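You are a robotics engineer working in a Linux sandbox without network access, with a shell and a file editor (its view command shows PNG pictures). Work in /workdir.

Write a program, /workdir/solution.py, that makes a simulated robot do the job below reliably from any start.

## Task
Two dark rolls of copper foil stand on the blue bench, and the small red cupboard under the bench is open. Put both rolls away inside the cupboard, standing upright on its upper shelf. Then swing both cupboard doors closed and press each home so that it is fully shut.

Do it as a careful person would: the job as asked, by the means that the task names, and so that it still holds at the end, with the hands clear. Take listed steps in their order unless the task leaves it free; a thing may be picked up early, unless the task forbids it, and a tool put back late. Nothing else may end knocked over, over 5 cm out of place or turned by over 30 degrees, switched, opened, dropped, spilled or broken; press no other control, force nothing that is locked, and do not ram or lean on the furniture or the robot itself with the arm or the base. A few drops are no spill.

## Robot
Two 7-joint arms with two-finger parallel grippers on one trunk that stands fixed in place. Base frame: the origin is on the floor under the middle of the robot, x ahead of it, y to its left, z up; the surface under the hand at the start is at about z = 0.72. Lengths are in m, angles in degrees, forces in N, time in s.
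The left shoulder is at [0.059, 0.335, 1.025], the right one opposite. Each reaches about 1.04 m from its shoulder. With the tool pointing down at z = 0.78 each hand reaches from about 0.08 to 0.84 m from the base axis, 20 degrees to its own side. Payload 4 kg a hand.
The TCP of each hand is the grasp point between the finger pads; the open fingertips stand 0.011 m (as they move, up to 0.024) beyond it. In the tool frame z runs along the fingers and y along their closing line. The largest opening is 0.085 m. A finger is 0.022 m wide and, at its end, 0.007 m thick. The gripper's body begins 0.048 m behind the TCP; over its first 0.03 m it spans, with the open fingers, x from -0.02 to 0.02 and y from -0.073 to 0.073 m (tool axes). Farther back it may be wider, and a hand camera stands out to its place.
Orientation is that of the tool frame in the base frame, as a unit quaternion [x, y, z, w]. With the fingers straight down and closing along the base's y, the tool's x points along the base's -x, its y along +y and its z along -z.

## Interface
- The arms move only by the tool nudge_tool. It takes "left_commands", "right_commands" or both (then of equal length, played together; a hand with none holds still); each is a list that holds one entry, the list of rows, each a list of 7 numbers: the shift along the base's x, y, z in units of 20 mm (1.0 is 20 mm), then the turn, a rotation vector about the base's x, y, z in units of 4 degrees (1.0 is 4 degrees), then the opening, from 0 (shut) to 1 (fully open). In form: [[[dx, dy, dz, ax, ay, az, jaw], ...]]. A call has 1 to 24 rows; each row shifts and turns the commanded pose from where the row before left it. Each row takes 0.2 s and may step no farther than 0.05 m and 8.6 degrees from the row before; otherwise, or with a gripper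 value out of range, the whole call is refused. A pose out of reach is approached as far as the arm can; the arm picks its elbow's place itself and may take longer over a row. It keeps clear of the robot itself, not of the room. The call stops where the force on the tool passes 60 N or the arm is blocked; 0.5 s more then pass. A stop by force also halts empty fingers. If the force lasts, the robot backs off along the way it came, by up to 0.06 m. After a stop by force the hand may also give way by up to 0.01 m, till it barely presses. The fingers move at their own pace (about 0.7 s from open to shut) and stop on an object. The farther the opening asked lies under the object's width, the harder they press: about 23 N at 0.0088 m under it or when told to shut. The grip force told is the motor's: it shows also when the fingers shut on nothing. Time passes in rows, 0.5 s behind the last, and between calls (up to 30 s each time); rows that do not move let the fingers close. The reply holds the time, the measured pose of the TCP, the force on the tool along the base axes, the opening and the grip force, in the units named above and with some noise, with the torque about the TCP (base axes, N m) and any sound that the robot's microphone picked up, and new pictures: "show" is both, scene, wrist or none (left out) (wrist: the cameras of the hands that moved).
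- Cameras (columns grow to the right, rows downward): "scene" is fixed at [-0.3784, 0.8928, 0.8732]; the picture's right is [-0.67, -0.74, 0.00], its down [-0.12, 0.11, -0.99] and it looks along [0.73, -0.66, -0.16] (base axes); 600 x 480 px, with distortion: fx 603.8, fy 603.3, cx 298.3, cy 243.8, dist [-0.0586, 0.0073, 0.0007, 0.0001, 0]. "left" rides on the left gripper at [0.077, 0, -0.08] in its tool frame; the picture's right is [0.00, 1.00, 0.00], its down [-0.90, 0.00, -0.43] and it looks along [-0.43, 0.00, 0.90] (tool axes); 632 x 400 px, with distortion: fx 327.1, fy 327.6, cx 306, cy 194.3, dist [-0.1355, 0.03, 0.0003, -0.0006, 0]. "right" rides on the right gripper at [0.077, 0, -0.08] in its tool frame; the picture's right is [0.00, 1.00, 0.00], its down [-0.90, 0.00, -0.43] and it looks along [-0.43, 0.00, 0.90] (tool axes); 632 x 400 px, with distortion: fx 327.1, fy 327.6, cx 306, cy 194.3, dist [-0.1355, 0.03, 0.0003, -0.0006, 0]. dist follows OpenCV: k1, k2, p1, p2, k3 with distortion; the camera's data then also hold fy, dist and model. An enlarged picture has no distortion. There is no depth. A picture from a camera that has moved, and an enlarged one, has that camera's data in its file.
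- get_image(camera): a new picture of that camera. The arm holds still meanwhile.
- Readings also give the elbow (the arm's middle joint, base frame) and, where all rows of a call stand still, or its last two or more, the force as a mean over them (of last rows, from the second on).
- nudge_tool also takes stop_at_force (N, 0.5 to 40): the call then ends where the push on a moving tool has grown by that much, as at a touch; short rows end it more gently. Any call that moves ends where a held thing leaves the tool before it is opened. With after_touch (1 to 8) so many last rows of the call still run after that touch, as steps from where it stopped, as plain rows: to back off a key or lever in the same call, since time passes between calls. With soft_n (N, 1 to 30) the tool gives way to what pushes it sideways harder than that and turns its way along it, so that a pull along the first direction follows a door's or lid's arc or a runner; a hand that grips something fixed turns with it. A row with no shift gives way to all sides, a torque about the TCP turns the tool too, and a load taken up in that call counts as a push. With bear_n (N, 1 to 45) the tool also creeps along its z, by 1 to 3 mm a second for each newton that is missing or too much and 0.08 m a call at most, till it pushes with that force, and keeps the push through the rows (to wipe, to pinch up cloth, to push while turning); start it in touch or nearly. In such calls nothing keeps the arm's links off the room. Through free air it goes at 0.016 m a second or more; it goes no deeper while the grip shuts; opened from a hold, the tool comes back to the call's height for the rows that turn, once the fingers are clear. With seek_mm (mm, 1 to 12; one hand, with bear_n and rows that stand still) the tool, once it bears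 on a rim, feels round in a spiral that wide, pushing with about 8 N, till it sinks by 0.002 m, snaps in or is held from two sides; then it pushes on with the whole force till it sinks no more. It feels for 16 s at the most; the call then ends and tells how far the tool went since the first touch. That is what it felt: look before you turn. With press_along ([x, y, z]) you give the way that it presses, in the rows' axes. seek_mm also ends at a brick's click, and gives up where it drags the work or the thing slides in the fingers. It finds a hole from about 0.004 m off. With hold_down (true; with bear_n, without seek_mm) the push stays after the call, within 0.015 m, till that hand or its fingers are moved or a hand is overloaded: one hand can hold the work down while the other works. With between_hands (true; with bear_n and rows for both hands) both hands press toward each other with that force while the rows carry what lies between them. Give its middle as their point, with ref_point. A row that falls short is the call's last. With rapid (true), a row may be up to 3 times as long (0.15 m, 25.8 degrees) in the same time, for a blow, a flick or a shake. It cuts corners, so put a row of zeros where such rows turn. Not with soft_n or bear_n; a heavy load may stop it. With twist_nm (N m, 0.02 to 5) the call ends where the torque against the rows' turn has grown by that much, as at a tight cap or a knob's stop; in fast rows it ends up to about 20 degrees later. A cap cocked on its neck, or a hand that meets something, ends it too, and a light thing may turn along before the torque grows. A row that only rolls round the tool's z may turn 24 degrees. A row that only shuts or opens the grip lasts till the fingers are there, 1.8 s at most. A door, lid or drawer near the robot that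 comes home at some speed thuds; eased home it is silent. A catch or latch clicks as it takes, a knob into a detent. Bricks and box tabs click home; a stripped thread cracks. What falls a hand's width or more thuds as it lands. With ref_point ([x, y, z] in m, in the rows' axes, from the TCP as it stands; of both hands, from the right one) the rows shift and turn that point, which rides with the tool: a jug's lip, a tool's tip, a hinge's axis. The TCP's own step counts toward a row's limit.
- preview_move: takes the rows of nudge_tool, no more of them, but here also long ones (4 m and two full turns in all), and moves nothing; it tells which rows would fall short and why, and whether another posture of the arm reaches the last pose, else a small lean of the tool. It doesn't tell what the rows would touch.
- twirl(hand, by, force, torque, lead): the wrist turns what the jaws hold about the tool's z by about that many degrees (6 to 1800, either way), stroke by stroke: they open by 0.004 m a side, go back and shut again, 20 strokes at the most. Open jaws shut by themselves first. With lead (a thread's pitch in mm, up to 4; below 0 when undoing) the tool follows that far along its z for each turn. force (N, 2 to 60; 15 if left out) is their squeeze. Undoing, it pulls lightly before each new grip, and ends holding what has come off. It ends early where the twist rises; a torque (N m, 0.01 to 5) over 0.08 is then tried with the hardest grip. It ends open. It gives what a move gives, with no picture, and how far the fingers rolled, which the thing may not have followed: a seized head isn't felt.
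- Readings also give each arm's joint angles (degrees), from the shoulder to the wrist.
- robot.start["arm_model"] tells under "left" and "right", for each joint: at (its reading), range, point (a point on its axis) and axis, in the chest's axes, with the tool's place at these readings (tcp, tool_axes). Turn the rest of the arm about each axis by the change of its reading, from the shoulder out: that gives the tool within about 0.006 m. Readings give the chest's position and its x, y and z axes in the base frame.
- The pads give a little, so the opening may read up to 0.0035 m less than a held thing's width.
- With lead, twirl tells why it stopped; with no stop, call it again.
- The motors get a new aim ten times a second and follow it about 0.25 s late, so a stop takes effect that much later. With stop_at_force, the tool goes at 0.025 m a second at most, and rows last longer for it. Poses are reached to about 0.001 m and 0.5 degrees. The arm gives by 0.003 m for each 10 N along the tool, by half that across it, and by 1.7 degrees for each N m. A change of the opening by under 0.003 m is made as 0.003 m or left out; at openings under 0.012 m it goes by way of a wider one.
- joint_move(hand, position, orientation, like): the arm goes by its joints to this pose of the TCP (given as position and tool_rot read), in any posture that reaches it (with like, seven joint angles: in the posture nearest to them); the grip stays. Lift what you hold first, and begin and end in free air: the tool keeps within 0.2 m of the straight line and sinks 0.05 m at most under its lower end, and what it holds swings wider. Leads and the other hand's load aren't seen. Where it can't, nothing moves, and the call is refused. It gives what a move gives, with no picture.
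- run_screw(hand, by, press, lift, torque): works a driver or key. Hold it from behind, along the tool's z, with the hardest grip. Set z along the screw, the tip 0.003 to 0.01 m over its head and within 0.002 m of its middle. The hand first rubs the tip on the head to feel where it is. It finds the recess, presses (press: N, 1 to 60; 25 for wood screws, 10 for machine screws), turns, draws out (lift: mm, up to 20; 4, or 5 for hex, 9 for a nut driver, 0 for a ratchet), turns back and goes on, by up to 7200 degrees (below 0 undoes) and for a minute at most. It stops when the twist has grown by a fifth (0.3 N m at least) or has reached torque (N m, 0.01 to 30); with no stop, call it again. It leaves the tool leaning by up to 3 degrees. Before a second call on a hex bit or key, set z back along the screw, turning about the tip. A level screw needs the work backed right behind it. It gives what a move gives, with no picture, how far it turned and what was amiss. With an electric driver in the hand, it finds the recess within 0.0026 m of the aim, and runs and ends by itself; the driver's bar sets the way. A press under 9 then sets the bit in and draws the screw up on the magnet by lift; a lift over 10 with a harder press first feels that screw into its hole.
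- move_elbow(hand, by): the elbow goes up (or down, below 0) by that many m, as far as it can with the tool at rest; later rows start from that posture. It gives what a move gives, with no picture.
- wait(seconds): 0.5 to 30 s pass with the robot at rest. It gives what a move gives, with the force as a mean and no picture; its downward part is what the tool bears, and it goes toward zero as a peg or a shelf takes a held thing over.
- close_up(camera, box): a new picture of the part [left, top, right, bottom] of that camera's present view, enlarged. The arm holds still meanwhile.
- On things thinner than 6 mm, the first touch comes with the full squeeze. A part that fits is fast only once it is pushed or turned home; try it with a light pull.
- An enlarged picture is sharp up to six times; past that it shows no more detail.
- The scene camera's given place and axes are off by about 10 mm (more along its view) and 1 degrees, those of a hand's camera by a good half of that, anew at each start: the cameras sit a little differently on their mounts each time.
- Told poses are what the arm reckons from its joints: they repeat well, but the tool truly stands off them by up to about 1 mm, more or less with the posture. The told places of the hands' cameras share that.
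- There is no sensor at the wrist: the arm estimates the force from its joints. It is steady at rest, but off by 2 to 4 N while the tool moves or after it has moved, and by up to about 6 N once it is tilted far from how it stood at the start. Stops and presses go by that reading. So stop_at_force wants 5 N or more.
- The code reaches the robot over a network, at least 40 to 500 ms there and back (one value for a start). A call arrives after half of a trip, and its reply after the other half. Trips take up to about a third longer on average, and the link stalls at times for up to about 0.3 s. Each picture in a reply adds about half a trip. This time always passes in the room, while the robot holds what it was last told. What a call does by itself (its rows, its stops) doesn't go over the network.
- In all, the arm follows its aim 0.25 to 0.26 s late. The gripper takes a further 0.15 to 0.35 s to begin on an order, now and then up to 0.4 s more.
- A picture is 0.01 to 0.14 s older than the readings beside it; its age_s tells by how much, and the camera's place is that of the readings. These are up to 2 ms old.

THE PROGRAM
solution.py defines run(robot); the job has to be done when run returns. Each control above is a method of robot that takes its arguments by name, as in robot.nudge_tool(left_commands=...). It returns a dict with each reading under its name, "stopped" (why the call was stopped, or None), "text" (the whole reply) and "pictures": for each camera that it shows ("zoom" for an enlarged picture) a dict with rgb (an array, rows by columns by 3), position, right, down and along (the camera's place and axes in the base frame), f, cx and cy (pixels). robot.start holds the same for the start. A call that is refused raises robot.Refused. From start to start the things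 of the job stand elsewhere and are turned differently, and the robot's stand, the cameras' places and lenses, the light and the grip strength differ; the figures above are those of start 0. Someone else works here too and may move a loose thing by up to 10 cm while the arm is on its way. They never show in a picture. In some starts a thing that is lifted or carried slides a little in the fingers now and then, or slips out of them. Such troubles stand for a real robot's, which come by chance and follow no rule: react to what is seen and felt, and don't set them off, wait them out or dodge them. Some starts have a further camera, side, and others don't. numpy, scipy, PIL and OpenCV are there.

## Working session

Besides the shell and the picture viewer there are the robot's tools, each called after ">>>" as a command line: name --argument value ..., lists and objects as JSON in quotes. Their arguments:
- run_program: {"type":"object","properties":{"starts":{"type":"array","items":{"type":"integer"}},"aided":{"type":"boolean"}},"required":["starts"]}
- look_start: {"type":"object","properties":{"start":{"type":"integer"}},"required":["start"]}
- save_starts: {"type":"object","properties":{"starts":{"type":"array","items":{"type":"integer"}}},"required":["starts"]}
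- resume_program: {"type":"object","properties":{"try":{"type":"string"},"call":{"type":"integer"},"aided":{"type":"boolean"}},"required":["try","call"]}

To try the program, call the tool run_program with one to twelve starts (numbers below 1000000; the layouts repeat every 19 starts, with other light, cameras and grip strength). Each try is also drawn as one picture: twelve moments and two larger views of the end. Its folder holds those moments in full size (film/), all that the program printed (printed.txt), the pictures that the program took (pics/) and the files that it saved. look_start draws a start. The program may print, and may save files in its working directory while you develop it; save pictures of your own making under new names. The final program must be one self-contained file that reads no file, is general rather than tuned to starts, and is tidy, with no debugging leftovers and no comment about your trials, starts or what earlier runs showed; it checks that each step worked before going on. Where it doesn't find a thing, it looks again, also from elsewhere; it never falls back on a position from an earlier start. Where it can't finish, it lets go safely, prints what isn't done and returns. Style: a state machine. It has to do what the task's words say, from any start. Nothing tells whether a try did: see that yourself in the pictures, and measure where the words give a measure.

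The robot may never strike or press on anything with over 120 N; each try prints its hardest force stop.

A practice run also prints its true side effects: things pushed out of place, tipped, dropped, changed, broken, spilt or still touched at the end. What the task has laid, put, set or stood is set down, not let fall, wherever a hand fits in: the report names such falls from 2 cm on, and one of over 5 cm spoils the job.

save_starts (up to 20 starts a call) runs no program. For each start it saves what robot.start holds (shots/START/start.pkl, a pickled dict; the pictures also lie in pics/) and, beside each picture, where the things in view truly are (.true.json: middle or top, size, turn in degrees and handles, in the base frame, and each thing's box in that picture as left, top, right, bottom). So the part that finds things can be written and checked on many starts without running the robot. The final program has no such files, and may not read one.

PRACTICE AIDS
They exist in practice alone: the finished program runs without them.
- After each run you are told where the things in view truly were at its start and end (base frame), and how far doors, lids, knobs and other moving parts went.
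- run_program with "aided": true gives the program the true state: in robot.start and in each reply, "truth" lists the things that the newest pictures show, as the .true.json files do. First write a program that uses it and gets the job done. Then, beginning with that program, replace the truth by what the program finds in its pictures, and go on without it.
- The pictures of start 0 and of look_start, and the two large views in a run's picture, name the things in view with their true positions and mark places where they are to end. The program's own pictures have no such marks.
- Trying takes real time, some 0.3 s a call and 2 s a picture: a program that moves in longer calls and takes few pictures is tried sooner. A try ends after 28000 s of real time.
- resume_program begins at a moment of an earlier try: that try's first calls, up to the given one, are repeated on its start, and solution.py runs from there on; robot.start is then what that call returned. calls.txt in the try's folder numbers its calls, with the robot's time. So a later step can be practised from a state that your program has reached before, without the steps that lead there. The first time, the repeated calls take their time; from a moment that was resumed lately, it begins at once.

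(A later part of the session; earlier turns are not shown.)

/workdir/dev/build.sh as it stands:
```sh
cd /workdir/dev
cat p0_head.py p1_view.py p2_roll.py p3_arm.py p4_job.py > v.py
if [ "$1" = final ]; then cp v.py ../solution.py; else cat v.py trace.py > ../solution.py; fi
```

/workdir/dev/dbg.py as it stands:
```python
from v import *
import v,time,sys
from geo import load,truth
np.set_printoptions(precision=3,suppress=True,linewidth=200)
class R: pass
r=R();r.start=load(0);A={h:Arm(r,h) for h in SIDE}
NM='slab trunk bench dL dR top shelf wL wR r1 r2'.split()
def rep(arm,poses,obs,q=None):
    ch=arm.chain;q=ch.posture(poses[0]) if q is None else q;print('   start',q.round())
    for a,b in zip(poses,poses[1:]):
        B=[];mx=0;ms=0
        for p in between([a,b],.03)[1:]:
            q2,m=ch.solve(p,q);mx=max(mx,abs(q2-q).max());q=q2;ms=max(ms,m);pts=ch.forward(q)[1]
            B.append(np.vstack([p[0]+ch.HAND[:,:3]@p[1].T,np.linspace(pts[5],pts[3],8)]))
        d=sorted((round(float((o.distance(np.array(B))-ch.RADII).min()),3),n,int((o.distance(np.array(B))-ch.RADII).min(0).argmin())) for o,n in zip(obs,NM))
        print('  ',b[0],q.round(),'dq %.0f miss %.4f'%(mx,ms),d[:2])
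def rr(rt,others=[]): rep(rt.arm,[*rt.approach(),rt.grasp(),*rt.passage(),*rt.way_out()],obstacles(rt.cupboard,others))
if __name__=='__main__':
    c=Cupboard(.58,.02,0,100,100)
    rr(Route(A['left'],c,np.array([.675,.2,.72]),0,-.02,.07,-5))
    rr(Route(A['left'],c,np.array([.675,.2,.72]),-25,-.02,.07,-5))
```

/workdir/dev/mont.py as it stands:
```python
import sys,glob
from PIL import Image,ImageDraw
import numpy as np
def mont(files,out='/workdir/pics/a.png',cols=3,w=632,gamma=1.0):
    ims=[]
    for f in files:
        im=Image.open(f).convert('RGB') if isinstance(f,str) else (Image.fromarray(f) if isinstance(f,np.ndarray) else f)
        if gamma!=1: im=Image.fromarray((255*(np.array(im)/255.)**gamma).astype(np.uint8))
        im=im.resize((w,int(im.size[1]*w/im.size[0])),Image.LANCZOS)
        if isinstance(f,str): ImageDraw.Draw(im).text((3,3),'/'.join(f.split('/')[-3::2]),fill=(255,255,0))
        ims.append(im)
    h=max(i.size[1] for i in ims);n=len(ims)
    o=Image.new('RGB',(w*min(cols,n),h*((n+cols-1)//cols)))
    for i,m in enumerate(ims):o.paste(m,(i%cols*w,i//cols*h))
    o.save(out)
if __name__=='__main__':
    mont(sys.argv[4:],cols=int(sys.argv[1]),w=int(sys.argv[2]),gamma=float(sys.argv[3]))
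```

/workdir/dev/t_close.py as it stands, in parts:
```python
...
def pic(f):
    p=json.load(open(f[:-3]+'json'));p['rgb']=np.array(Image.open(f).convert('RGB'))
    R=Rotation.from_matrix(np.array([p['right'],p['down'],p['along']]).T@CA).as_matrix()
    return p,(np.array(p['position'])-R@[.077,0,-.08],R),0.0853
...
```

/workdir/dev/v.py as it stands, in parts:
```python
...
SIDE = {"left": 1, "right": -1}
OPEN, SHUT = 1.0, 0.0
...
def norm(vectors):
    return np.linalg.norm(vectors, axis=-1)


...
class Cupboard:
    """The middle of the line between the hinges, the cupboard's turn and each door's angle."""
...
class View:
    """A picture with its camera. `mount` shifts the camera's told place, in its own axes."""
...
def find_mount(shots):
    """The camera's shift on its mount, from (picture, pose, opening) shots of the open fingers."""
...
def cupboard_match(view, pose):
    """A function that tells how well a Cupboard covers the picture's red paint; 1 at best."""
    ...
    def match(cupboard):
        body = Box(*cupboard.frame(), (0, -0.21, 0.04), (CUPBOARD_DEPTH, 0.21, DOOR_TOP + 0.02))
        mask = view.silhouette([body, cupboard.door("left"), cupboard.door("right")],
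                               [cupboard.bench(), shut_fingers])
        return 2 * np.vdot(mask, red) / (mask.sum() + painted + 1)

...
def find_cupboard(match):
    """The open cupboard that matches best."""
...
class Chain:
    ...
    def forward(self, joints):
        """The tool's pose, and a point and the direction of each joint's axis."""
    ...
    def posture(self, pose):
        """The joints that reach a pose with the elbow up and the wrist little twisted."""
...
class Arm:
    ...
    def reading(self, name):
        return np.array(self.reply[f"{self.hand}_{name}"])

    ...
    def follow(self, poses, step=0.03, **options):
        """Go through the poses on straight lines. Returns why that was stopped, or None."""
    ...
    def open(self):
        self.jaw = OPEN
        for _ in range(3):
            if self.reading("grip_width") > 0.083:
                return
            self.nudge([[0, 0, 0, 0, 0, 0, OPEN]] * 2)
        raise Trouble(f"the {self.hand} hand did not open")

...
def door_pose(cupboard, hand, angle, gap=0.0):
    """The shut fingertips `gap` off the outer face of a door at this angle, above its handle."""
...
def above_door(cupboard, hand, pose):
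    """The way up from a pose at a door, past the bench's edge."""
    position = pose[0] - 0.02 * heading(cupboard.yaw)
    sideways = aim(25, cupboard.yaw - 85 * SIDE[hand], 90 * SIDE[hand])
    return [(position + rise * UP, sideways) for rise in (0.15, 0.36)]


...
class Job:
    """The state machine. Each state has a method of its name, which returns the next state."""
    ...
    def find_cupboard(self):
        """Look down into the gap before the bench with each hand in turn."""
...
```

>>> run_program --starts '[112,113,114,115,116,117,118,119,120,121,122,123]'

```text
start 112: the program ran to its end; ended at 171 s after 65 calls; force stops 0; side effects: none; picture: runs/014_start112/film.png
truly, at the start (base frame, m): roll of copper foil middle [0.676, 0.386, 0.762], turned 44.0 degrees; roll of copper foil middle [0.759, 0.049, 0.762], turned 5.0 degrees; left red cupboard door middle [0.533, 0.322, 0.341], turned to 100.0 degrees (shut 0.0, open 105.0); right red cupboard door middle [0.533, -0.082, 0.341], turned to 100.0 degrees (shut 0.0, open 105.0); gasket pick middle [0.857, 0.448, 0.728], turned -86.0 degrees; bench scale tare button middle [0.854, -0.195, 0.739], slid to -0.0 (shut 0.0, open 0.002); masking tape middle [0.71, 0.268, 0.652], turned -77.0 degrees; masking tape middle [0.71, 0.102, 0.652], turned -78.0 degrees; white rag middle [0.845, 0.662, 0.724], its own corners [[0.858, 0.744, 0.728], [0.902, 0.599, 0.722], [0.818, 0.589, 0.724], [0.783, 0.712, 0.723]], 91% lying open; gasket ring middle [0.875, 0.3, 0.728]
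truly, at the end (base frame, m): roll of copper foil middle [0.731, 0.189, 0.394], turned 28.0 degrees; top red cupboard shelf top [0.862, 0.12, 0.352], turned -90.0 degrees; roll of copper foil middle [0.729, 0.048, 0.394], turned -2.0 degrees; left red cupboard door middle [0.533, 0.322, 0.341], turned to 100.0 degrees (shut 0.0, open 105.0); right red cupboard door middle [0.533, -0.082, 0.341], turned to 100.0 degrees (shut 0.0, open 105.0)
truly, parts that move: left red cupboard door turns from 0 (shut) to 105 (open) degrees: 100 at the start, 100 to 100 on the way, 100 at the end; right red cupboard door turns from 0 (shut) to 105 (open) degrees: 100 at the start, 100 to 100 on the way, 100 at the end; bench scale tare button slides from 0 (shut) to 2 (open) mm: -0 at the start, -0 to -0 on the way, -0 at the end; stop button of the foil press slides from 0 (shut) to 6 (open) mm: -0 at the start, -0 to -0 on the way, -0 at the end; stamp button of the foil press slides from 0 (shut) to 6 (open) mm: -0 at the start, -0 to -0 on the way, -0 at the end; dwell switch of the foil press turns from 0 (shut) to 90 (open) degrees: 0 at the start, 0 to 0 on the way, 0 at the end; power switch of the foil press turns from 0 (shut) to 90 (open) degrees: 90 at the start, 90 to 90 on the way, 90 at the end; heat switch of the foil press turns from 0 (shut) to 90 (open) degrees: 90 at the start, 90 to 90 on the way, 90 at the end
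SWING_DOOR: the left hand did not arrive (None)
Not done: the left door is not shut; the right door is not shut

start 113: the program ran to its end; ended at 221 s after 79 calls; force stops 0; side effects: none; picture: runs/014_start113/film.png
truly, at the start (base frame, m): roll of copper foil middle [0.814, 0.049, 0.762], turned -153.0 degrees; roll of copper foil middle [0.634, -0.007, 0.762], turned -178.0 degrees; left red cupboard door middle [0.583, 0.272, 0.341], turned to 100.0 degrees (shut 0.0, open 105.0); right red cupboard door middle [0.583, -0.132, 0.341], turned to 100.0 degrees (shut 0.0, open 105.0); masking tape middle [0.76, 0.218, 0.652], turned -77.0 degrees; gasket ring middle [0.925, 0.25, 0.728]; masking tape middle [0.76, 0.052, 0.652], turned -78.0 degrees; gasket pick middle [0.907, 0.398, 0.728], turned -86.0 degrees; gasket ring middle [0.922, 0.17, 0.727]
truly, at the end (base frame, m): left red cupboard door middle [0.689, 0.167, 0.341], turned to -0.0 degrees (shut 0.0, open 105.0); right red cupboard door middle [0.689, -0.027, 0.341], turned to -0.0 degrees (shut 0.0, open 105.0)
truly, parts that move: left red cupboard door turns from 0 (shut) to 105 (open) degrees: 100 at the start, -0 to 100 on the way, -0 at the end; right red cupboard door turns from 0 (shut) to 105 (open) degrees: 100 at the start, 0 to 100 on the way, -0 at the end; bench scale tare button slides from 0 (shut) to 2 (open) mm: -0 at the start, -0 to -0 on the way, -0 at the end; dwell switch of the foil press turns from 0 (shut) to 90 (open) degrees: 0 at the start, 0 to 0 on the way, 0 at the end; stamp button of the foil press slides from 0 (shut) to 6 (open) mm: -0 at the start, -0 to -0 on the way, -0 at the end; stop button of the foil press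 slides from 0 (shut) to 6 (open) mm: -0 at the start, -0 to -0 on the way, -0 at the end
Both rolls stowed, both doors shut.

start 114: the program ran to its end; ended at 267 s after 102 calls; force stops 0; side effects: none; picture: runs/014_start114/film.png
truly, at the start (base frame, m): roll of copper foil middle [0.675, 0.201, 0.762], turned -23.0 degrees; roll of copper foil middle [0.673, -0.243, 0.762], turned -160.0 degrees; left red cupboard door middle [0.483, 0.222, 0.341], turned to 100.0 degrees (shut 0.0, open 105.0); right red cupboard door middle [0.483, -0.182, 0.341], turned to 100.0 degrees (shut 0.0, open 105.0); gasket ring middle [0.825, 0.2, 0.728]; gasket pick middle [0.807, 0.348, 0.728], turned -86.0 degrees; gasket ring middle [0.822, 0.12, 0.727]; gasket tray middle [0.865, 0.12, 0.731], turned -90.0 degrees; gasket ring middle [0.829, 0.042, 0.727]; gasket ring middle [0.905, 0.194, 0.728]; bench scale tare button middle [0.804, -0.295, 0.739], slid to -0.0 (shut 0.0, open 0.002); gasket ring middle [0.901, 0.114, 0.727]; power switch of the foil press middle [0.984, 0.205, 0.785], turned to 90.0 degrees (shut 0.0, open 90.0); white rag middle [0.795, 0.562, 0.724], its own corners [[0.808, 0.644, 0.728], [0.852, 0.499, 0.722], [0.768, 0.49, 0.724], [0.733, 0.612, 0.723]], 91% lying open; heat switch of the foil press middle [0.984, 0.135, 0.785], turned to 90.0 degrees (shut 0.0, open 90.0)
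truly, at the end (base frame, m): left red cupboard door middle [0.589, 0.117, 0.341], turned to -0.0 degrees (shut 0.0, open 105.0); right red cupboard door middle [0.589, -0.077, 0.341], turned to -0.0 degrees (shut 0.0, open 105.0); untrimmed flask shell middle [0.852, -0.513, 0.903], turned -110.0 degrees
truly, parts that move: left red cupboard door turns from 0 (shut) to 105 (open) degrees: 100 at the start, -0 to 100 on the way, -0 at the end; right red cupboard door turns from 0 (shut) to 105 (open) degrees: 100 at the start, 0 to 100 on the way, -0 at the end; bench scale tare button slides from 0 (shut) to 2 (open) mm: -0 at the start, -0 to -0 on the way, -0 at the end; power switch of the foil press turns from 0 (shut) to 90 (open) degrees: 90 at the start, 90 to 90 on the way, 90 at the end; heat switch of the foil press turns from 0 (shut) to 90 (open) degrees: 90 at the start, 90 to 90 on the way, 90 at the end; dwell switch of the foil press turns from 0 (shut) to 90 (open) degrees: 0 at the start, 0 to 0 on the way, 0 at the end; stamp button of the foil press slides from 0 (shut) to 6 (open) mm: -0 at the start, -0 to -0 on the way, -0 at the end; stop button of the foil press slides from 0 (shut) to 6 (open) mm: -0 at the start, -0 to -0 on the way, -0 at the end
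Both rolls stowed, both doors shut.

start 115: the program ran to its end; ended at 250 s after 85 calls; force stops 0; side effects: none; picture: runs/014_start115/film.png
truly, at the start (base frame, m): roll of copper foil middle [0.63, 0.249, 0.762], turned 121.0 degrees; top red cupboard shelf top [0.812, -0.03, 0.352], turned -90.0 degrees; roll of copper foil middle [0.699, -0.057, 0.762], turned -172.0 degrees; left red cupboard door middle [0.483, 0.172, 0.341], turned to 100.0 degrees (shut 0.0, open 105.0); right red cupboard door middle [0.483, -0.232, 0.341], turned to 100.0 degrees (shut 0.0, open 105.0); gasket pick middle [0.807, 0.298, 0.728], turned -86.0 degrees; masking tape middle [0.66, 0.119, 0.652], turned -77.0 degrees; gasket ring middle [0.825, 0.15, 0.728]; gasket ring middle [0.822, 0.07, 0.727]; bench scale tare button middle [0.804, -0.345, 0.739], slid to -0.0 (shut 0.0, open 0.002); masking tape middle [0.66, -0.048, 0.652], turned -78.0 degrees; white rag middle [0.795, 0.512, 0.724], its own corners [[0.808, 0.594, 0.728], [0.852, 0.449, 0.722], [0.768, 0.44, 0.724], [0.733, 0.562, 0.723]], 91% lying open; gasket tray middle [0.865, 0.07, 0.731], turned -90.0 degrees; gasket ring middle [0.905, 0.144, 0.728]; gasket ring middle [0.829, -0.008, 0.727]; gasket ring middle [0.901, 0.064, 0.727]
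truly, at the end (base frame, m): left red cupboard door middle [0.589, 0.067, 0.341], turned to -0.0 degrees (shut 0.0, open 105.0); right red cupboard door middle [0.589, -0.127, 0.341], turned to -0.0 degrees (shut 0.0, open 105.0); untrimmed flask shell middle [0.852, -0.563, 0.903], turned -110.0 degrees
truly, parts that move: left red cupboard door turns from 0 (shut) to 105 (open) degrees: 100 at the start, -0 to 100 on the way, -0 at the end; right red cupboard door turns from 0 (shut) to 105 (open) degrees: 100 at the start, 0 to 100 on the way, -0 at the end; bench scale tare button slides from 0 (shut) to 2 (open) mm: -0 at the start, -0 to -0 on the way, -0 at the end; stamp button of the foil press slides from 0 (shut) to 6 (open) mm: -0 at the start, -0 to -0 on the way, -0 at the end; dwell switch of the foil press turns from 0 (shut) to 90 (open) degrees: 0 at the start, 0 to 0 on the way, 0 at the end; power switch of the foil press turns from 0 (shut) to 90 (open) degrees: 90 at the start, 90 to 90 on the way, 90 at the end
Both rolls stowed, both doors shut.

start 116: the program ran to its end; ended at 280 s after 112 calls; force stops 0; side effects: none; picture: runs/014_start116/film.png
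truly, at the start (base frame, m): roll of copper foil middle [0.594, -0.183, 0.762], turned 177.0 degrees; roll of copper foil middle [0.718, -0.196, 0.762], turned 171.0 degrees; left red cupboard door middle [0.483, 0.172, 0.341], turned to 100.0 degrees (shut 0.0, open 105.0); right red cupboard door middle [0.483, -0.232, 0.341], turned to 100.0 degrees (shut 0.0, open 105.0); gasket ring middle [0.825, 0.15, 0.728]; gasket ring middle [0.822, 0.07, 0.727]; gasket pick middle [0.807, 0.298, 0.728], turned -86.0 degrees; gasket ring middle [0.829, -0.008, 0.727]; gasket tray middle [0.865, 0.07, 0.731], turned -90.0 degrees; bench scale tare button middle [0.804, -0.345, 0.739], slid to -0.0 (shut 0.0, open 0.002); gasket ring middle [0.905, 0.144, 0.728]; gasket ring middle [0.901, 0.064, 0.727]
truly, at the end (base frame, m): left red cupboard door middle [0.589, 0.067, 0.341], turned to -0.0 degrees (shut 0.0, open 105.0); right red cupboard door middle [0.589, -0.127, 0.341], turned to -0.0 degrees (shut 0.0, open 105.0); trimmed flask shell middle [0.662, 0.806, 0.903], turned 60.0 degrees; sprue middle [0.86, -0.54, 1.102], turned -110.0 degrees; untrimmed flask shell middle [0.852, -0.563, 0.903], turned -110.0 degrees
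truly, parts that move: left red cupboard door turns from 0 (shut) to 105 (open) degrees: 100 at the start, -0 to 100 on the way, -0 at the end; right red cupboard door turns from 0 (shut) to 105 (open) degrees: 100 at the start, 0 to 100 on the way, -0 at the end; bench scale tare button slides from 0 (shut) to 2 (open) mm: -0 at the start, -0 to -0 on the way, -0 at the end; stop button of the foil press slides from 0 (shut) to 6 (open) mm: -0 at the start, -0 to -0 on the way, -0 at the end; stamp button of the foil press slides from 0 (shut) to 6 (open) mm: -0 at the start, -0 to -0 on the way, -0 at the end; dwell switch of the foil press turns from 0 (shut) to 90 (open) degrees: 0 at the start, 0 to 0 on the way, 0 at the end
Both rolls stowed, both doors shut.

start 117: the program ran to its end; ended at 226 s after 79 calls; force stops 0; side effects: none; picture: runs/014_start117/film.png
truly, at the start (base frame, m): roll of copper foil middle [0.679, 0.151, 0.762], turned -19.0 degrees; roll of copper foil middle [0.632, -0.116, 0.762], turned -41.0 degrees; left red cupboard door middle [0.533, 0.222, 0.341], turned to 100.0 degrees (shut 0.0, open 105.0); right red cupboard door middle [0.533, -0.182, 0.341], turned to 100.0 degrees (shut 0.0, open 105.0); gasket pick middle [0.857, 0.348, 0.728], turned -86.0 degrees; gasket ring middle [0.875, 0.2, 0.728]; bench scale tare button middle [0.854, -0.295, 0.739], slid to -0.0 (shut 0.0, open 0.002); gasket ring middle [0.872, 0.12, 0.727]
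truly, at the end (base frame, m): left red cupboard door middle [0.639, 0.117, 0.341], turned to -0.0 degrees (shut 0.0, open 105.0); right red cupboard door middle [0.639, -0.077, 0.341], turned to -0.0 degrees (shut 0.0, open 105.0); trimmed flask shell middle [0.712, 0.856, 0.903], turned 60.0 degrees
truly, parts that move: left red cupboard door turns from 0 (shut) to 105 (open) degrees: 100 at the start, -0 to 100 on the way, -0 at the end; right red cupboard door turns from 0 (shut) to 105 (open) degrees: 100 at the start, 0 to 100 on the way, -0 at the end; bench scale tare button slides from 0 (shut) to 2 (open) mm: -0 at the start, -0 to -0 on the way, -0 at the end; stop button of the foil press slides from 0 (shut) to 6 (open) mm: -0 at the start, -0 to -0 on the way, -0 at the end; stamp button of the foil press slides from 0 (shut) to 6 (open) mm: -0 at the start, -0 to -0 on the way, -0 at the end; dwell switch of the foil press turns from 0 (shut) to 90 (open) degrees: 0 at the start, 0 to 0 on the way, 0 at the end; heat switch of the foil press turns from 0 (shut) to 90 (open) degrees: 90 at the start, 90 to 90 on the way, 90 at the end; power switch of the foil press turns from 0 (shut) to 90 (open) degrees: 90 at the start, 90 to 90 on the way, 90 at the end
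Both rolls stowed, both doors shut.

start 118: the program ran to its end; ended at 267 s after 103 calls; force stops 0; side effects: none; picture: runs/014_start118/film.png
truly, at the start (base frame, m): roll of copper foil middle [0.684, 0.173, 0.762], turned -11.0 degrees; roll of copper foil middle [0.738, 0.08, 0.762], turned 89.0 degrees; left red cupboard door middle [0.533, 0.172, 0.341], turned to 100.0 degrees (shut 0.0, open 105.0); right red cupboard door middle [0.533, -0.232, 0.341], turned to 100.0 degrees (shut 0.0, open 105.0); gasket pick middle [0.857, 0.298, 0.728], turned -86.0 degrees; bench scale tare button middle [0.854, -0.345, 0.739], slid to -0.0 (shut 0.0, open 0.002)
truly, at the end (base frame, m): roll of copper foil middle [0.731, -0.1, 0.394], turned -6.0 degrees; roll of copper foil middle [0.729, 0.038, 0.394], turned 93.0 degrees; left red cupboard door middle [0.639, 0.067, 0.341], turned to -0.0 degrees (shut 0.0, open 105.0); right red cupboard door middle [0.639, -0.127, 0.341], turned to -0.0 degrees (shut 0.0, open 105.0); trimmed flask shell middle [0.712, 0.806, 0.903], turned 60.0 degrees
truly, parts that move: left red cupboard door turns from 0 (shut) to 105 (open) degrees: 100 at the start, -0 to 100 on the way, -0 at the end; right red cupboard door turns from 0 (shut) to 105 (open) degrees: 100 at the start, 0 to 100 on the way, -0 at the end; bench scale tare button slides from 0 (shut) to 2 (open) mm: -0 at the start, -0 to -0 on the way, -0 at the end; power switch of the foil press turns from 0 (shut) to 90 (open) degrees: 90 at the start, 90 to 90 on the way, 90 at the end; heat switch of the foil press turns from 0 (shut) to 90 (open) degrees: 90 at the start, 90 to 90 on the way, 90 at the end; dwell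 switch of the foil press turns from 0 (shut) to 90 (open) degrees: 0 at the start, 0 to 0 on the way, 0 at the end; stamp button of the foil press slides from 0 (shut) to 6 (open) mm: -0 at the start, -0 to -0 on the way, -0 at the end
Both rolls stowed, both doors shut.

start 119: the program ran to its end; ended at 249 s after 87 calls; force stops 0; side effects: none; picture: runs/014_start119/film.png
truly, at the start (base frame, m): roll of copper foil middle [0.735, 0.256, 0.762], turned -170.0 degrees; roll of copper foil middle [0.684, -0.205, 0.762], turned -135.0 degrees; left red cupboard door middle [0.533, 0.222, 0.341], turned to 100.0 degrees (shut 0.0, open 105.0); right red cupboard door middle [0.533, -0.182, 0.341], turned to 100.0 degrees (shut 0.0, open 105.0); gasket pick middle [0.857, 0.348, 0.728], turned -86.0 degrees; gasket ring middle [0.875, 0.2, 0.728]; gasket ring middle [0.872, 0.12, 0.727]; white rag middle [0.845, 0.562, 0.724], its own corners [[0.858, 0.644, 0.728], [0.902, 0.499, 0.722], [0.818, 0.489, 0.724], [0.783, 0.612, 0.723]], 91% lying open
truly, at the end (base frame, m): roll of copper foil middle [0.731, 0.091, 0.394], turned -178.0 degrees; roll of copper foil middle [0.731, -0.05, 0.394], turned -130.0 degrees; left red cupboard door middle [0.639, 0.117, 0.341], turned to -0.0 degrees (shut 0.0, open 105.0); right red cupboard door middle [0.639, -0.077, 0.341], turned to -0.0 degrees (shut 0.0, open 105.0); trimmed flask shell middle [0.712, 0.856, 0.903], turned 60.0 degrees
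truly, parts that move: left red cupboard door turns from 0 (shut) to 105 (open) degrees: 100 at the start, -0 to 100 on the way, -0 at the end; right red cupboard door turns from 0 (shut) to 105 (open) degrees: 100 at the start, 0 to 100 on the way, -0 at the end; bench scale tare button slides from 0 (shut) to 2 (open) mm: -0 at the start, -0 to -0 on the way, -0 at the end; stop button of the foil press slides from 0 (shut) to 6 (open) mm: -0 at the start, -0 to -0 on the way, -0 at the end; stamp button of the foil press slides from 0 (shut) to 6 (open) mm: -0 at the start, -0 to -0 on the way, -0 at the end; dwell switch of the foil press turns from 0 (shut) to 90 (open) degrees: 0 at the start, 0 to 0 on the way, 0 at the end; power switch of the foil press turns from 0 (shut) to 90 (open) degrees: 90 at the start, 90 to 90 on the way, 90 at the end; heat switch of the foil press turns from 0 (shut) to 90 (open) degrees: 90 at the start, 90 to 90 on the way, 90 at the end
Both rolls stowed, both doors shut.

start 120: the program ran to its end; ended at 250 s after 85 calls; force stops 0; side effects: none; picture: runs/014_start120/film.png
truly, at the start (base frame, m): roll of copper foil middle [0.652, 0.096, 0.762], turned -150.0 degrees; roll of copper foil middle [0.784, -0.407, 0.762], turned 92.0 degrees; left red cupboard door middle [0.533, 0.122, 0.341], turned to 100.0 degrees (shut 0.0, open 105.0); right red cupboard door middle [0.533, -0.282, 0.341], turned to 100.0 degrees (shut 0.0, open 105.0); gasket ring middle [0.875, 0.1, 0.728]; gasket pick middle [0.857, 0.248, 0.728], turned -86.0 degrees; gasket ring middle [0.872, 0.02, 0.727]
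truly, at the end (base frame, m): left red cupboard door middle [0.639, 0.017, 0.341], turned to -0.0 degrees (shut 0.0, open 105.0); right red cupboard door middle [0.639, -0.177, 0.341], turned to -0.0 degrees (shut 0.0, open 105.0); trimmed flask shell middle [0.712, 0.756, 0.903], turned 60.0 degrees
truly, parts that move: left red cupboard door turns from 0 (shut) to 105 (open) degrees: 100 at the start, -0 to 100 on the way, -0 at the end; right red cupboard door turns from 0 (shut) to 105 (open) degrees: 100 at the start, 0 to 100 on the way, -0 at the end; bench scale tare button slides from 0 (shut) to 2 (open) mm: -0 at the start, -0 to -0 on the way, -0 at the end; power switch of the foil press turns from 0 (shut) to 90 (open) degrees: 90 at the start, 90 to 90 on the way, 90 at the end; heat switch of the foil press turns from 0 (shut) to 90 (open) degrees: 90 at the start, 90 to 90 on the way, 90 at the end; dwell switch of the foil press turns from 0 (shut) to 90 (open) degrees: 0 at the start, 0 to 0 on the way, 0 at the end; stamp button of the foil press slides from 0 (shut) to 6 (open) mm: -0 at the start, -0 to -0 on the way, -0 at the end; stop button of the foil press slides from 0 (shut) to 6 (open) mm: -0 at the start, -0 to -0 on the way, -0 at the end
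Both rolls stowed, both doors shut.

start 121: the program ran to its end; ended at 301 s after 103 calls; force stops 0; side effects: none; picture: runs/014_start121/film.png
truly, at the start (base frame, m): roll of copper foil middle [0.604, 0.008, 0.762], turned 88.0 degrees; roll of copper foil middle [0.755, 0.115, 0.762], turned 63.0 degrees; left red cupboard door middle [0.533, 0.222, 0.341], turned to 100.0 degrees (shut 0.0, open 105.0); right red cupboard door middle [0.533, -0.182, 0.341], turned to 100.0 degrees (shut 0.0, open 105.0); gasket pick middle [0.857, 0.348, 0.728], turned -86.0 degrees; gasket ring middle [0.875, 0.2, 0.728]; gasket ring middle [0.872, 0.12, 0.727]
truly, at the end (base frame, m): roll of copper foil middle [0.739, -0.048, 0.394], turned 89.0 degrees; roll of copper foil middle [0.736, 0.09, 0.394], turned 77.0 degrees; left red cupboard door middle [0.639, 0.117, 0.341], turned to -0.0 degrees (shut 0.0, open 105.0); right red cupboard door middle [0.639, -0.077, 0.341], turned to -0.0 degrees (shut 0.0, open 105.0); trimmed flask shell middle [0.712, 0.856, 0.903], turned 60.0 degrees
truly, parts that move: left red cupboard door turns from 0 (shut) to 105 (open) degrees: 100 at the start, -0 to 100 on the way, -0 at the end; right red cupboard door turns from 0 (shut) to 105 (open) degrees: 100 at the start, 0 to 100 on the way, -0 at the end; bench scale tare button slides from 0 (shut) to 2 (open) mm: -0 at the start, -0 to -0 on the way, -0 at the end; stop button of the foil press slides from 0 (shut) to 6 (open) mm: -0 at the start, -0 to -0 on the way, -0 at the end; stamp button of the foil press slides from 0 (shut) to 6 (open) mm: -0 at the start, -0 to -0 on the way, -0 at the end; dwell switch of the foil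 press turns from 0 (shut) to 90 (open) degrees: 0 at the start, 0 to 0 on the way, 0 at the end; heat switch of the foil press turns from 0 (shut) to 90 (open) degrees: 90 at the start, 90 to 90 on the way, 90 at the end; power switch of the foil press turns from 0 (shut) to 90 (open) degrees: 90 at the start, 90 to 90 on the way, 90 at the end
Both rolls stowed, both doors shut.

start 122: the program ran to its end; ended at 235 s after 82 calls; force stops 0; side effects: none; picture: runs/014_start122/film.png
truly, at the start (base frame, m): roll of copper foil middle [0.688, 0.174, 0.762], turned -58.0 degrees; roll of copper foil middle [0.61, -0.129, 0.762], turned -66.0 degrees; left red cupboard door middle [0.483, 0.172, 0.341], turned to 100.0 degrees (shut 0.0, open 105.0); right red cupboard door middle [0.483, -0.232, 0.341], turned to 100.0 degrees (shut 0.0, open 105.0); bench scale tare button middle [0.804, -0.345, 0.739], slid to -0.0 (shut 0.0, open 0.002); pliers middle [0.872, -0.133, 0.728], turned 5.0 degrees; bench scale middle [0.89, -0.29, 0.729], turned -90.0 degrees; gasket ring middle [0.829, -0.008, 0.727]; untrimmed flask shell middle [0.852, -0.563, 0.903], turned -110.0 degrees; gasket ring middle [0.825, 0.15, 0.728]; gasket ring middle [0.822, 0.07, 0.727]; gasket pick middle [0.807, 0.298, 0.728], turned -86.0 degrees
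truly, at the end (base frame, m): left red cupboard door middle [0.589, 0.067, 0.341], turned to -0.0 degrees (shut 0.0, open 105.0); right red cupboard door middle [0.589, -0.127, 0.341], turned to -0.0 degrees (shut 0.0, open 105.0); trimmed flask shell middle [0.662, 0.806, 0.903], turned 60.0 degrees; sprue middle [0.86, -0.54, 1.102], turned -110.0 degrees; untrimmed flask shell middle [0.852, -0.563, 0.903], turned -110.0 degrees
truly, parts that move: left red cupboard door turns from 0 (shut) to 105 (open) degrees: 100 at the start, -0 to 100 on the way, -0 at the end; right red cupboard door turns from 0 (shut) to 105 (open) degrees: 100 at the start, 0 to 100 on the way, -0 at the end; bench scale tare button slides from 0 (shut) to 2 (open) mm: -0 at the start, -0 to -0 on the way, -0 at the end; stop button of the foil press slides from 0 (shut) to 6 (open) mm: -0 at the start, -0 to -0 on the way, -0 at the end; stamp button of the foil press slides from 0 (shut) to 6 (open) mm: -0 at the start, -0 to -0 on the way, -0 at the end; dwell switch of the foil press turns from 0 (shut) to 90 (open) degrees: 0 at the start, 0 to 0 on the way, 0 at the end; heat switch of the foil press turns from 0 (shut) to 90 (open) degrees: 90 at the start, 90 to 90 on the way, 90 at the end; power switch of the foil press turns from 0 (shut) to 90 (open) degrees: 90 at the start, 90 to 90 on the way, 90 at the end
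Both rolls stowed, both doors shut.

start 123: the program ran to its end; ended at 240 s after 85 calls; force stops 0; side effects: none; picture: runs/014_start123/film.png
truly, at the start (base frame, m): roll of copper foil middle [0.654, 0.06, 0.762], turned -103.0 degrees; roll of copper foil middle [0.538, -0.044, 0.762], turned 145.0 degrees; left red cupboard door middle [0.483, 0.222, 0.341], turned to 100.0 degrees (shut 0.0, open 105.0); right red cupboard door middle [0.483, -0.182, 0.341], turned to 100.0 degrees (shut 0.0, open 105.0); gasket pick middle [0.807, 0.348, 0.728], turned -86.0 degrees; gasket ring middle [0.825, 0.2, 0.728]; gasket ring middle [0.822, 0.12, 0.727]; white rag middle [0.795, 0.562, 0.724], its own corners [[0.808, 0.644, 0.728], [0.852, 0.499, 0.722], [0.768, 0.489, 0.724], [0.733, 0.612, 0.723]], 91% lying open; gasket tray middle [0.865, 0.12, 0.731], turned -90.0 degrees; gasket ring middle [0.905, 0.194, 0.728]; bench scale tare button middle [0.804, -0.295, 0.739], slid to -0.0 (shut 0.0, open 0.002); gasket ring middle [0.829, 0.042, 0.727]; gasket ring middle [0.901, 0.114, 0.727]
truly, at the end (base frame, m): left red cupboard door middle [0.589, 0.117, 0.341], turned to -0.0 degrees (shut 0.0, open 105.0); right red cupboard door middle [0.589, -0.077, 0.341], turned to -0.0 degrees (shut 0.0, open 105.0); trimmed flask shell middle [0.662, 0.856, 0.903], turned 60.0 degrees; untrimmed flask shell middle [0.852, -0.513, 0.903], turned -110.0 degrees
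truly, parts that move: left red cupboard door turns from 0 (shut) to 105 (open) degrees: 100 at the start, -0 to 100 on the way, -0 at the end; right red cupboard door turns from 0 (shut) to 105 (open) degrees: 100 at the start, 0 to 100 on the way, -0 at the end; bench scale tare button slides from 0 (shut) to 2 (open) mm: -0 at the start, -0 to -0 on the way, -0 at the end; dwell switch of the foil press turns from 0 (shut) to 90 (open) degrees: 0 at the start, 0 to 0 on the way, 0 at the end; heat switch of the foil press turns from 0 (shut) to 90 (open) degrees: 90 at the start, 90 to 90 on the way, 90 at the end; stamp button of the foil press slides from 0 (shut) to 6 (open) mm: -0 at the start, -0 to -0 on the way, -0 at the end; power switch of the foil press turns from 0 (shut) to 90 (open) degrees: 90 at the start, 90 to 90 on the way, 90 at the end; stop button of the foil press slides from 0 (shut) to 6 (open) mm: -0 at the start, -0 to -0 on the way, -0 at the end
Both rolls stowed, both doors shut.
```

```bash
cd /workdir && tail -9 runs/014_start112/calls.txt; ls runs/014_start112/pics/*.png | tail -4; ls runs/014_start112/film; python3 dev/mont.py 3 480 0.9 $(ls runs/014_start112/film/* | tail -3)
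```

```text
56 151.3 s nudge_tool
57 153.1 s nudge_tool
58 153.5 s get_image
59 159.4 s nudge_tool
60 160.9 s joint_move
61 163.1 s nudge_tool
62 165.0 s nudge_tool
63 166.4 s joint_move
64 170.9 s joint_move
runs/014_start112/pics/065_left.png
runs/014_start112/pics/069_left.png
runs/014_start112/pics/073_left.png
runs/014_start112/pics/076_left.png
00_0s.png
01_22s.png
02_39s.png
03_55s.png
04_68s.png
05_82s.png
06_88s.png
07_107s.png
08_122s.png
09_138s.png
10_159s.png
11_171s.png
```

View /workdir/pics/a.png

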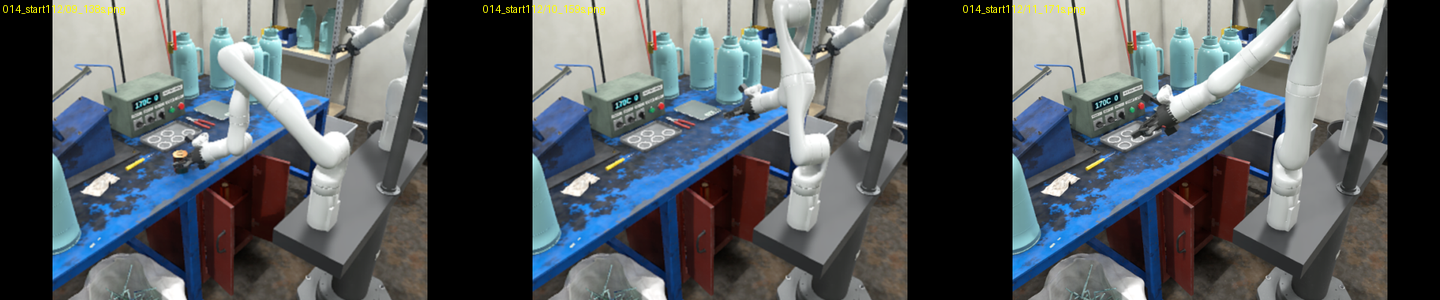

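```bash
cd /workdir && cat > dev/h4.py <<'E'


def run(robot):
    np.set_printoptions(precision=3, suppress=True, linewidth=200)
    job = Job(robot); arm = job.arms[0]; arm.jaw = SHUT
    for a in job.arms: print(a.pose()[0], a.reading("joint angles"), a.chain.posture(a.pose()).round())
    c = Cupboard(0.63, 0.12, 0, 99, 100)
    pose = above_door(c, "left", door_pose(c, "left", 99, 0.035))[-1]
    q = arm.chain.posture(pose); print(pose[0], q.round(), arm.chain.low, arm.chain.high)
    try:
        r = robot.joint_move(hand="left", position=pose[0].tolist(), like=q.tolist(), orientation=Rotation.from_matrix(pose[1]).as_quat().tolist())
        print(r["text"][:400])
    except robot.Refused as e:
        print("REFUSED", e)
        arm.follow([pose]); print(arm.reply["text"][:900])
E
cat dev/v.py dev/h4.py > solution.py
```

```text
(no output)
```

>>> resume_program --try "014_start112" --call 61 --aided true

```text
start 112: the program ran to its end; ended at 174 s after 1 calls; force stops 0; side effects: none; picture: runs/015_start112/film.png
truly, at the start (base frame, m): roll of copper foil middle [0.676, 0.386, 0.762], turned 44.0 degrees; roll of copper foil middle [0.759, 0.049, 0.762], turned 5.0 degrees; left red cupboard door middle [0.533, 0.322, 0.341], turned to 100.0 degrees (shut 0.0, open 105.0); right red cupboard door middle [0.533, -0.082, 0.341], turned to 100.0 degrees (shut 0.0, open 105.0); gasket pick middle [0.857, 0.448, 0.728], turned -86.0 degrees; bench scale tare button middle [0.854, -0.195, 0.739], slid to -0.0 (shut 0.0, open 0.002); masking tape middle [0.71, 0.268, 0.652], turned -77.0 degrees; masking tape middle [0.71, 0.102, 0.652], turned -78.0 degrees; white rag middle [0.845, 0.662, 0.724], its own corners [[0.858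, 0.744, 0.728], [0.902, 0.599, 0.722], [0.818, 0.589, 0.724], [0.783, 0.712, 0.723]], 91% lying open; gasket ring middle [0.875, 0.3, 0.728]
truly, at the end (base frame, m): roll of copper foil middle [0.731, 0.189, 0.394], turned 28.0 degrees; roll of copper foil middle [0.729, 0.048, 0.394], turned -2.0 degrees; left red cupboard door middle [0.533, 0.322, 0.341], turned to 100.0 degrees (shut 0.0, open 105.0); right red cupboard door middle [0.533, -0.082, 0.341], turned to 100.0 degrees (shut 0.0, open 105.0); masking tape middle [0.71, 0.268, 0.652], turned -77.0 degrees
truly, parts that move: left red cupboard door turns from 0 (shut) to 105 (open) degrees: 100 at the start, 100 to 100 on the way, 100 at the end; right red cupboard door turns from 0 (shut) to 105 (open) degrees: 100 at the start, 100 to 100 on the way, 100 at the end; bench scale tare button slides from 0 (shut) to 2 (open) mm: -0 at the start, -0 to -0 on the way, -0 at the end; stop button of the foil press slides from 0 (shut) to 6 (open) mm: -0 at the start, -0 to -0 on the way, -0 at the end; stamp button of the foil press slides from 0 (shut) to 6 (open) mm: -0 at the start, -0 to -0 on the way, -0 at the end; dwell switch of the foil press turns from 0 (shut) to 90 (open) degrees: 0 at the start, 0 to 0 on the way, 0 at the end; power switch of the foil press turns from 0 (shut) to 90 (open) degrees: 90 at the start, 90 to 90 on the way, 90 at the end; heat switch of the foil press turns from 0 (shut) to 90 (open) degrees: 90 at the start, 90 to 90 on the way, 90 at the end
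[0.523 0.097 0.929] [ 36.   31.4 -14.2 135.6 -52.  -56.4  17.9] [ 47.  30.   0. 136. -49. -51.  12.]
[ 0.46 -0.58  1.05] [-22.8  -1.5  11.7 135.   23.2  -9.  -20. ] [-33.  -1.   2. 135.  26.  -9. -22.]
[0.461 0.398 0.936] [-43.  48.   0.  93. 134. -92.  60.] [-175. -126. -175.    2. -175. -117. -175.] [175. 126. 175. 145. 175. 117. 175.]
clock: 173.5
left_position: [0.4611, 0.3976, 0.9364]
left_tool_rot: [-0.037, 0.842, -0.538, 0.024]
left_force: [4.0, 1.6, 0.6]
left_torque: [0.38, 0.56, -0.63]
left_grip_width: 0.0
left_finger_force: 28.4
left_joint angles: [-42.2, 47.7, 1.0, 92.5, 133.7, -92.4, 60.0]
left_elbow: [0.287, 0.543, 1.3081]
right_position: [0.46, -0.5802, 1.0503]
right_tool_rot: [0.858, -0.229, 0.444, 0.119]
right_forc
```

```bash
cd /workdir && sh dev/build.sh final; cd dev; cat > t_recup.py <<'E'
from t_close import *
def one(d):
    fs=[f for f in sorted(glob.glob(d+'/pics/*.png')) if '/000_' not in f]
    M={h:find_mount([pic(f) for f in fs if h in f][:2])[0] for h in SIDE}
    ms=[]
    for f in fs:
        p,pose,_=pic(f)
        if abs(pose[0][2]-0.91)<0.004 and abs(pose[0][0]-0.42)<0.004:
            ms.append(cupboard_match(View(p,M['left' if 'left' in f else 'right']),pose))
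    c=find_cupboard(lambda g:sum(m(g) for m in ms))
    return d[-3:],np.array(list(vars(c).values())),np.array([m(c) for m in ms])
if __name__=='__main__':
    np.set_printoptions(precision=4)
    for r in Pool(2).map(one,[d for k in sys.argv[1:] for d in sorted(glob.glob('/workdir/runs/'+k+'*'))]): print(*r)
E
OMP_NUM_THREADS=1 python3 t_recup.py 014 012
```

```text
112 [ 0.6292  0.1174  0.054  99.2274 98.6421] [0.956  0.9626]
113 [  0.6818   0.07    -0.4245  99.185  100.0941] [0.9521 0.9509]
114 [  0.5807   0.0167   0.8634 100.7925  97.6796] [0.8531 0.9238]
115 [  0.5815  -0.0328   0.2789 100.1639  98.4219] [0.9278 0.9516]
116 [ 0.581  -0.03    0.1115 99.7572 98.8451] [0.9352 0.8604]
117 [  0.6306   0.0256  -0.282   96.9451 100.6818] [0.9524 0.9526]
118 [ 0.6286 -0.0304 -0.1845 99.2133 99.2498] [0.9345 0.9472]
119 [ 0.6296  0.0202  0.0055 98.9247 99.455 ] [0.965  0.9479]
120 [ 0.6304 -0.0751  0.6317 99.9505 98.6164] [0.9444 0.9551]
121 [ 0.6351  0.0198  0.2666 98.1673 99.9132] [0.939  0.9527]
122 [ 0.5796 -0.0304 -0.364  99.786  99.1955] [0.9353]
123 [ 0.5804  0.0174  0.291  99.7949 98.4977] [0.9505 0.929 ]
100 [ 0.6293  0.0244  0.2206 96.6361 99.7497] [0.9556 0.9558]
101 [  0.634   -0.083    0.2979 101.3217  96.9492] [0.9354 0.9459]
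102 [  0.6319   0.0192  -0.592   98.1837 100.5598] [0.9468 0.9382]
103 [ 0.5819 -0.0275 -0.5986 99.6688 98.8748] [0.8904]
104 [ 0.5802  0.0213  0.2902 98.8066 99.5869] [0.9385 0.9252]
105 [  0.631   -0.0349   0.2512 100.8939  99.532 ] [0.9504 0.9578]
106 [ 0.5828  0.0192  0.1548 99.3533 98.8548] [0.9457 0.8632]
107 [ 0.6286  0.0234  0.4205 98.2415 99.4708] [0.9542 0.9445]
108 [ 0.6329  0.0165  0.1343 99.0755 99.2533] [0.9576 0.9481]
109 [ 0.5817 -0.0325 -0.3722 99.7563 99.6234] [0.8903 0.9112]
110 [  0.5817  -0.0331   0.3226 100.7634  97.4074] [0.9633 0.8541]
111 [ 0.6315  0.0695 -0.0388 98.4506 98.9574] [0.9492 0.9644]
```

```bash
cd /workdir && sed -i 's/c = Cupboard(0.63, 0.12, 0, 99, 100)/c = Cupboard(0.6292, 0.1174, 0.054, 99.2274, 98.6421)/; s/door_pose(c, "left", 99, 0.035)/door_pose(c, "left", c.left, 0.035)/' dev/h4.py && cat dev/v.py dev/h4.py > solution.py
```

```text
(no output)
```

>>> resume_program --try "014_start112" --call 61 --aided true

```text
start 112: the program ran to its end; ended at 174 s after 1 calls; force stops 0; side effects: none; picture: runs/016_start112/film.png
truly, at the start (base frame, m): roll of copper foil middle [0.676, 0.386, 0.762], turned 44.0 degrees; roll of copper foil middle [0.759, 0.049, 0.762], turned 5.0 degrees; left red cupboard door middle [0.533, 0.322, 0.341], turned to 100.0 degrees (shut 0.0, open 105.0); right red cupboard door middle [0.533, -0.082, 0.341], turned to 100.0 degrees (shut 0.0, open 105.0); gasket pick middle [0.857, 0.448, 0.728], turned -86.0 degrees; bench scale tare button middle [0.854, -0.195, 0.739], slid to -0.0 (shut 0.0, open 0.002); masking tape middle [0.71, 0.268, 0.652], turned -77.0 degrees; masking tape middle [0.71, 0.102, 0.652], turned -78.0 degrees; white rag middle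 [0.845, 0.662, 0.724], its own corners [[0.858, 0.744, 0.728], [0.902, 0.599, 0.722], [0.818, 0.589, 0.724], [0.783, 0.712, 0.723]], 91% lying open; gasket ring middle [0.875, 0.3, 0.728]
truly, at the end (base frame, m): roll of copper foil middle [0.731, 0.189, 0.394], turned 28.0 degrees; roll of copper foil middle [0.729, 0.048, 0.394], turned -2.0 degrees; left red cupboard door middle [0.533, 0.322, 0.341], turned to 100.0 degrees (shut 0.0, open 105.0); right red cupboard door middle [0.533, -0.082, 0.341], turned to 100.0 degrees (shut 0.0, open 105.0); masking tape middle [0.71, 0.268, 0.652], turned -77.0 degrees
truly, parts that move: left red cupboard door turns from 0 (shut) to 105 (open) degrees: 100 at the start, 100 to 100 on the way, 100 at the end; right red cupboard door turns from 0 (shut) to 105 (open) degrees: 100 at the start, 100 to 100 on the way, 100 at the end; bench scale tare button slides from 0 (shut) to 2 (open) mm: -0 at the start, -0 to -0 on the way, -0 at the end
[0.523 0.097 0.929] [ 36.   31.4 -14.2 135.6 -52.  -56.4  17.9] [ 47.  30.   0. 136. -49. -51.  12.]
[ 0.46 -0.58  1.05] [-22.8  -1.5  11.7 135.   23.2  -9.  -20. ] [-33.  -1.   2. 135.  26.  -9. -22.]
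[0.46  0.396 0.936] [-43.  47.   0.  93. 134. -92.  60.] [-175. -126. -175.    2. -175. -117. -175.] [175. 126. 175. 145. 175. 117. 175.]
clock: 173.5
left_position: [0.4602, 0.3952, 0.936]
left_tool_rot: [-0.037, 0.842, -0.538, 0.027]
left_force: [4.0, 1.5, -0.1]
left_torque: [0.29, 0.54, -0.66]
left_grip_width: 0.0
left_finger_force: 28.4
left_joint angles: [-42.7, 47.4, 0.0, 93.2, 133.9, -91.4, 60.0]
left_elbow: [0.284, 0.544, 1.3101]
right_position: [0.46, -0.5803, 1.0503]
right_tool_rot: [0.858, -0.229, 0.444, 0.119]
right_forc
```

```bash
cd /workdir && sh dev/build.sh final; cd dev; cat > t_jm.py <<'E'
from dbg import *
import glob,re
from collections import defaultdict
def dev(ch,q0,q1):
    P=np.array([ch.forward(q)[0][0] for q in np.linspace(q0,q1,30)]);a,b=P[0],P[-1];d=b-a
    t=np.clip((P-a)@d/(d@d+1e-9),0,1)
    return norm(P-a-t[:,None]*d).max(),min(a[2],b[2])-P[:,2].min()
if __name__=='__main__':
    print('112:',dev(A['left'].chain,np.array([36,31.4,-14.2,135.6,-52,-56.4,17.9]),np.array([-42.7,47.4,0,93.2,133.9,-91.4,60])))
    D=defaultdict(list)
    for f in glob.glob('/workdir/runs/0*/trace.txt'):
        if f.split('/')[3][:3] not in ('009','010','011','013'): continue
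        q={};st=None;last=None
        for l in open(f):
            if l.startswith('=='): st=l.split()[1]
            m=re.match(r'\s+(jm|n\d+) (\w) (\S+) \[(.*?)\] \[(.*?)\]',l)
            if not m: continue
            h={'l':'left','r':'right'}[m[2]];j=np.array(m[5].split(),float);p=np.array(m[4].split(),float)
            if m[1]=='jm' and last==m[3]: print('fallback',f,st,h)
            if m[1]=='jm' and h in q:
                D[st,'from z%.2f'%q[h][1][2],'to z%.2f'%p[2]].append(dev(A[h].chain,q[h][0],j))
            q[h]=j,p;last=m[3]
    for k in sorted(D):
        if np.max(D[k],0)[0]>0.09 or np.max(D[k],0)[1]>0.02: print(k,len(D[k]),np.max(D[k],0))
E
python3 t_jm.py
```

```text
112: (np.float64(0.24943454958716632), np.float64(0.0))
('approach', 'from z1.05', 'to z0.93') 8 [0.144 0.   ]
('approach', 'from z1.05', 'to z0.94') 2 [0.11 0.  ]
('approach', 'from z1.12', 'to z0.93') 23 [0.152 0.   ]
('approach', 'from z1.12', 'to z0.94') 17 [0.112 0.   ]
('calibrate', 'from z1.03', 'to z1.05') 32 [0.097 0.057]
('find_cupboard', 'from z0.91', 'to z1.05') 16 [0.158 0.   ]
('find_cupboard', 'from z1.05', 'to z0.91') 32 [0.158 0.   ]
('find_rolls', 'from z0.91', 'to z1.12') 16 [0.12 0.  ]
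('find_rolls', 'from z0.92', 'to z1.12') 8 [0.112 0.   ]
('find_rolls', 'from z0.93', 'to z1.12') 25 [0.147 0.   ]
('finish', 'from z0.93', 'to z1.05') 15 [0.174 0.   ]
('swing_door', 'from z0.93', 'to z0.94') 7 [0.26 0.  ]
('swing_door', 'from z0.93', 'to z1.05') 19 [0.203 0.   ]
('swing_door', 'from z1.05', 'to z0.93') 4 [0.15  0.001]
('swing_door', 'from z1.05', 'to z0.94') 15 [0.181 0.   ]
```

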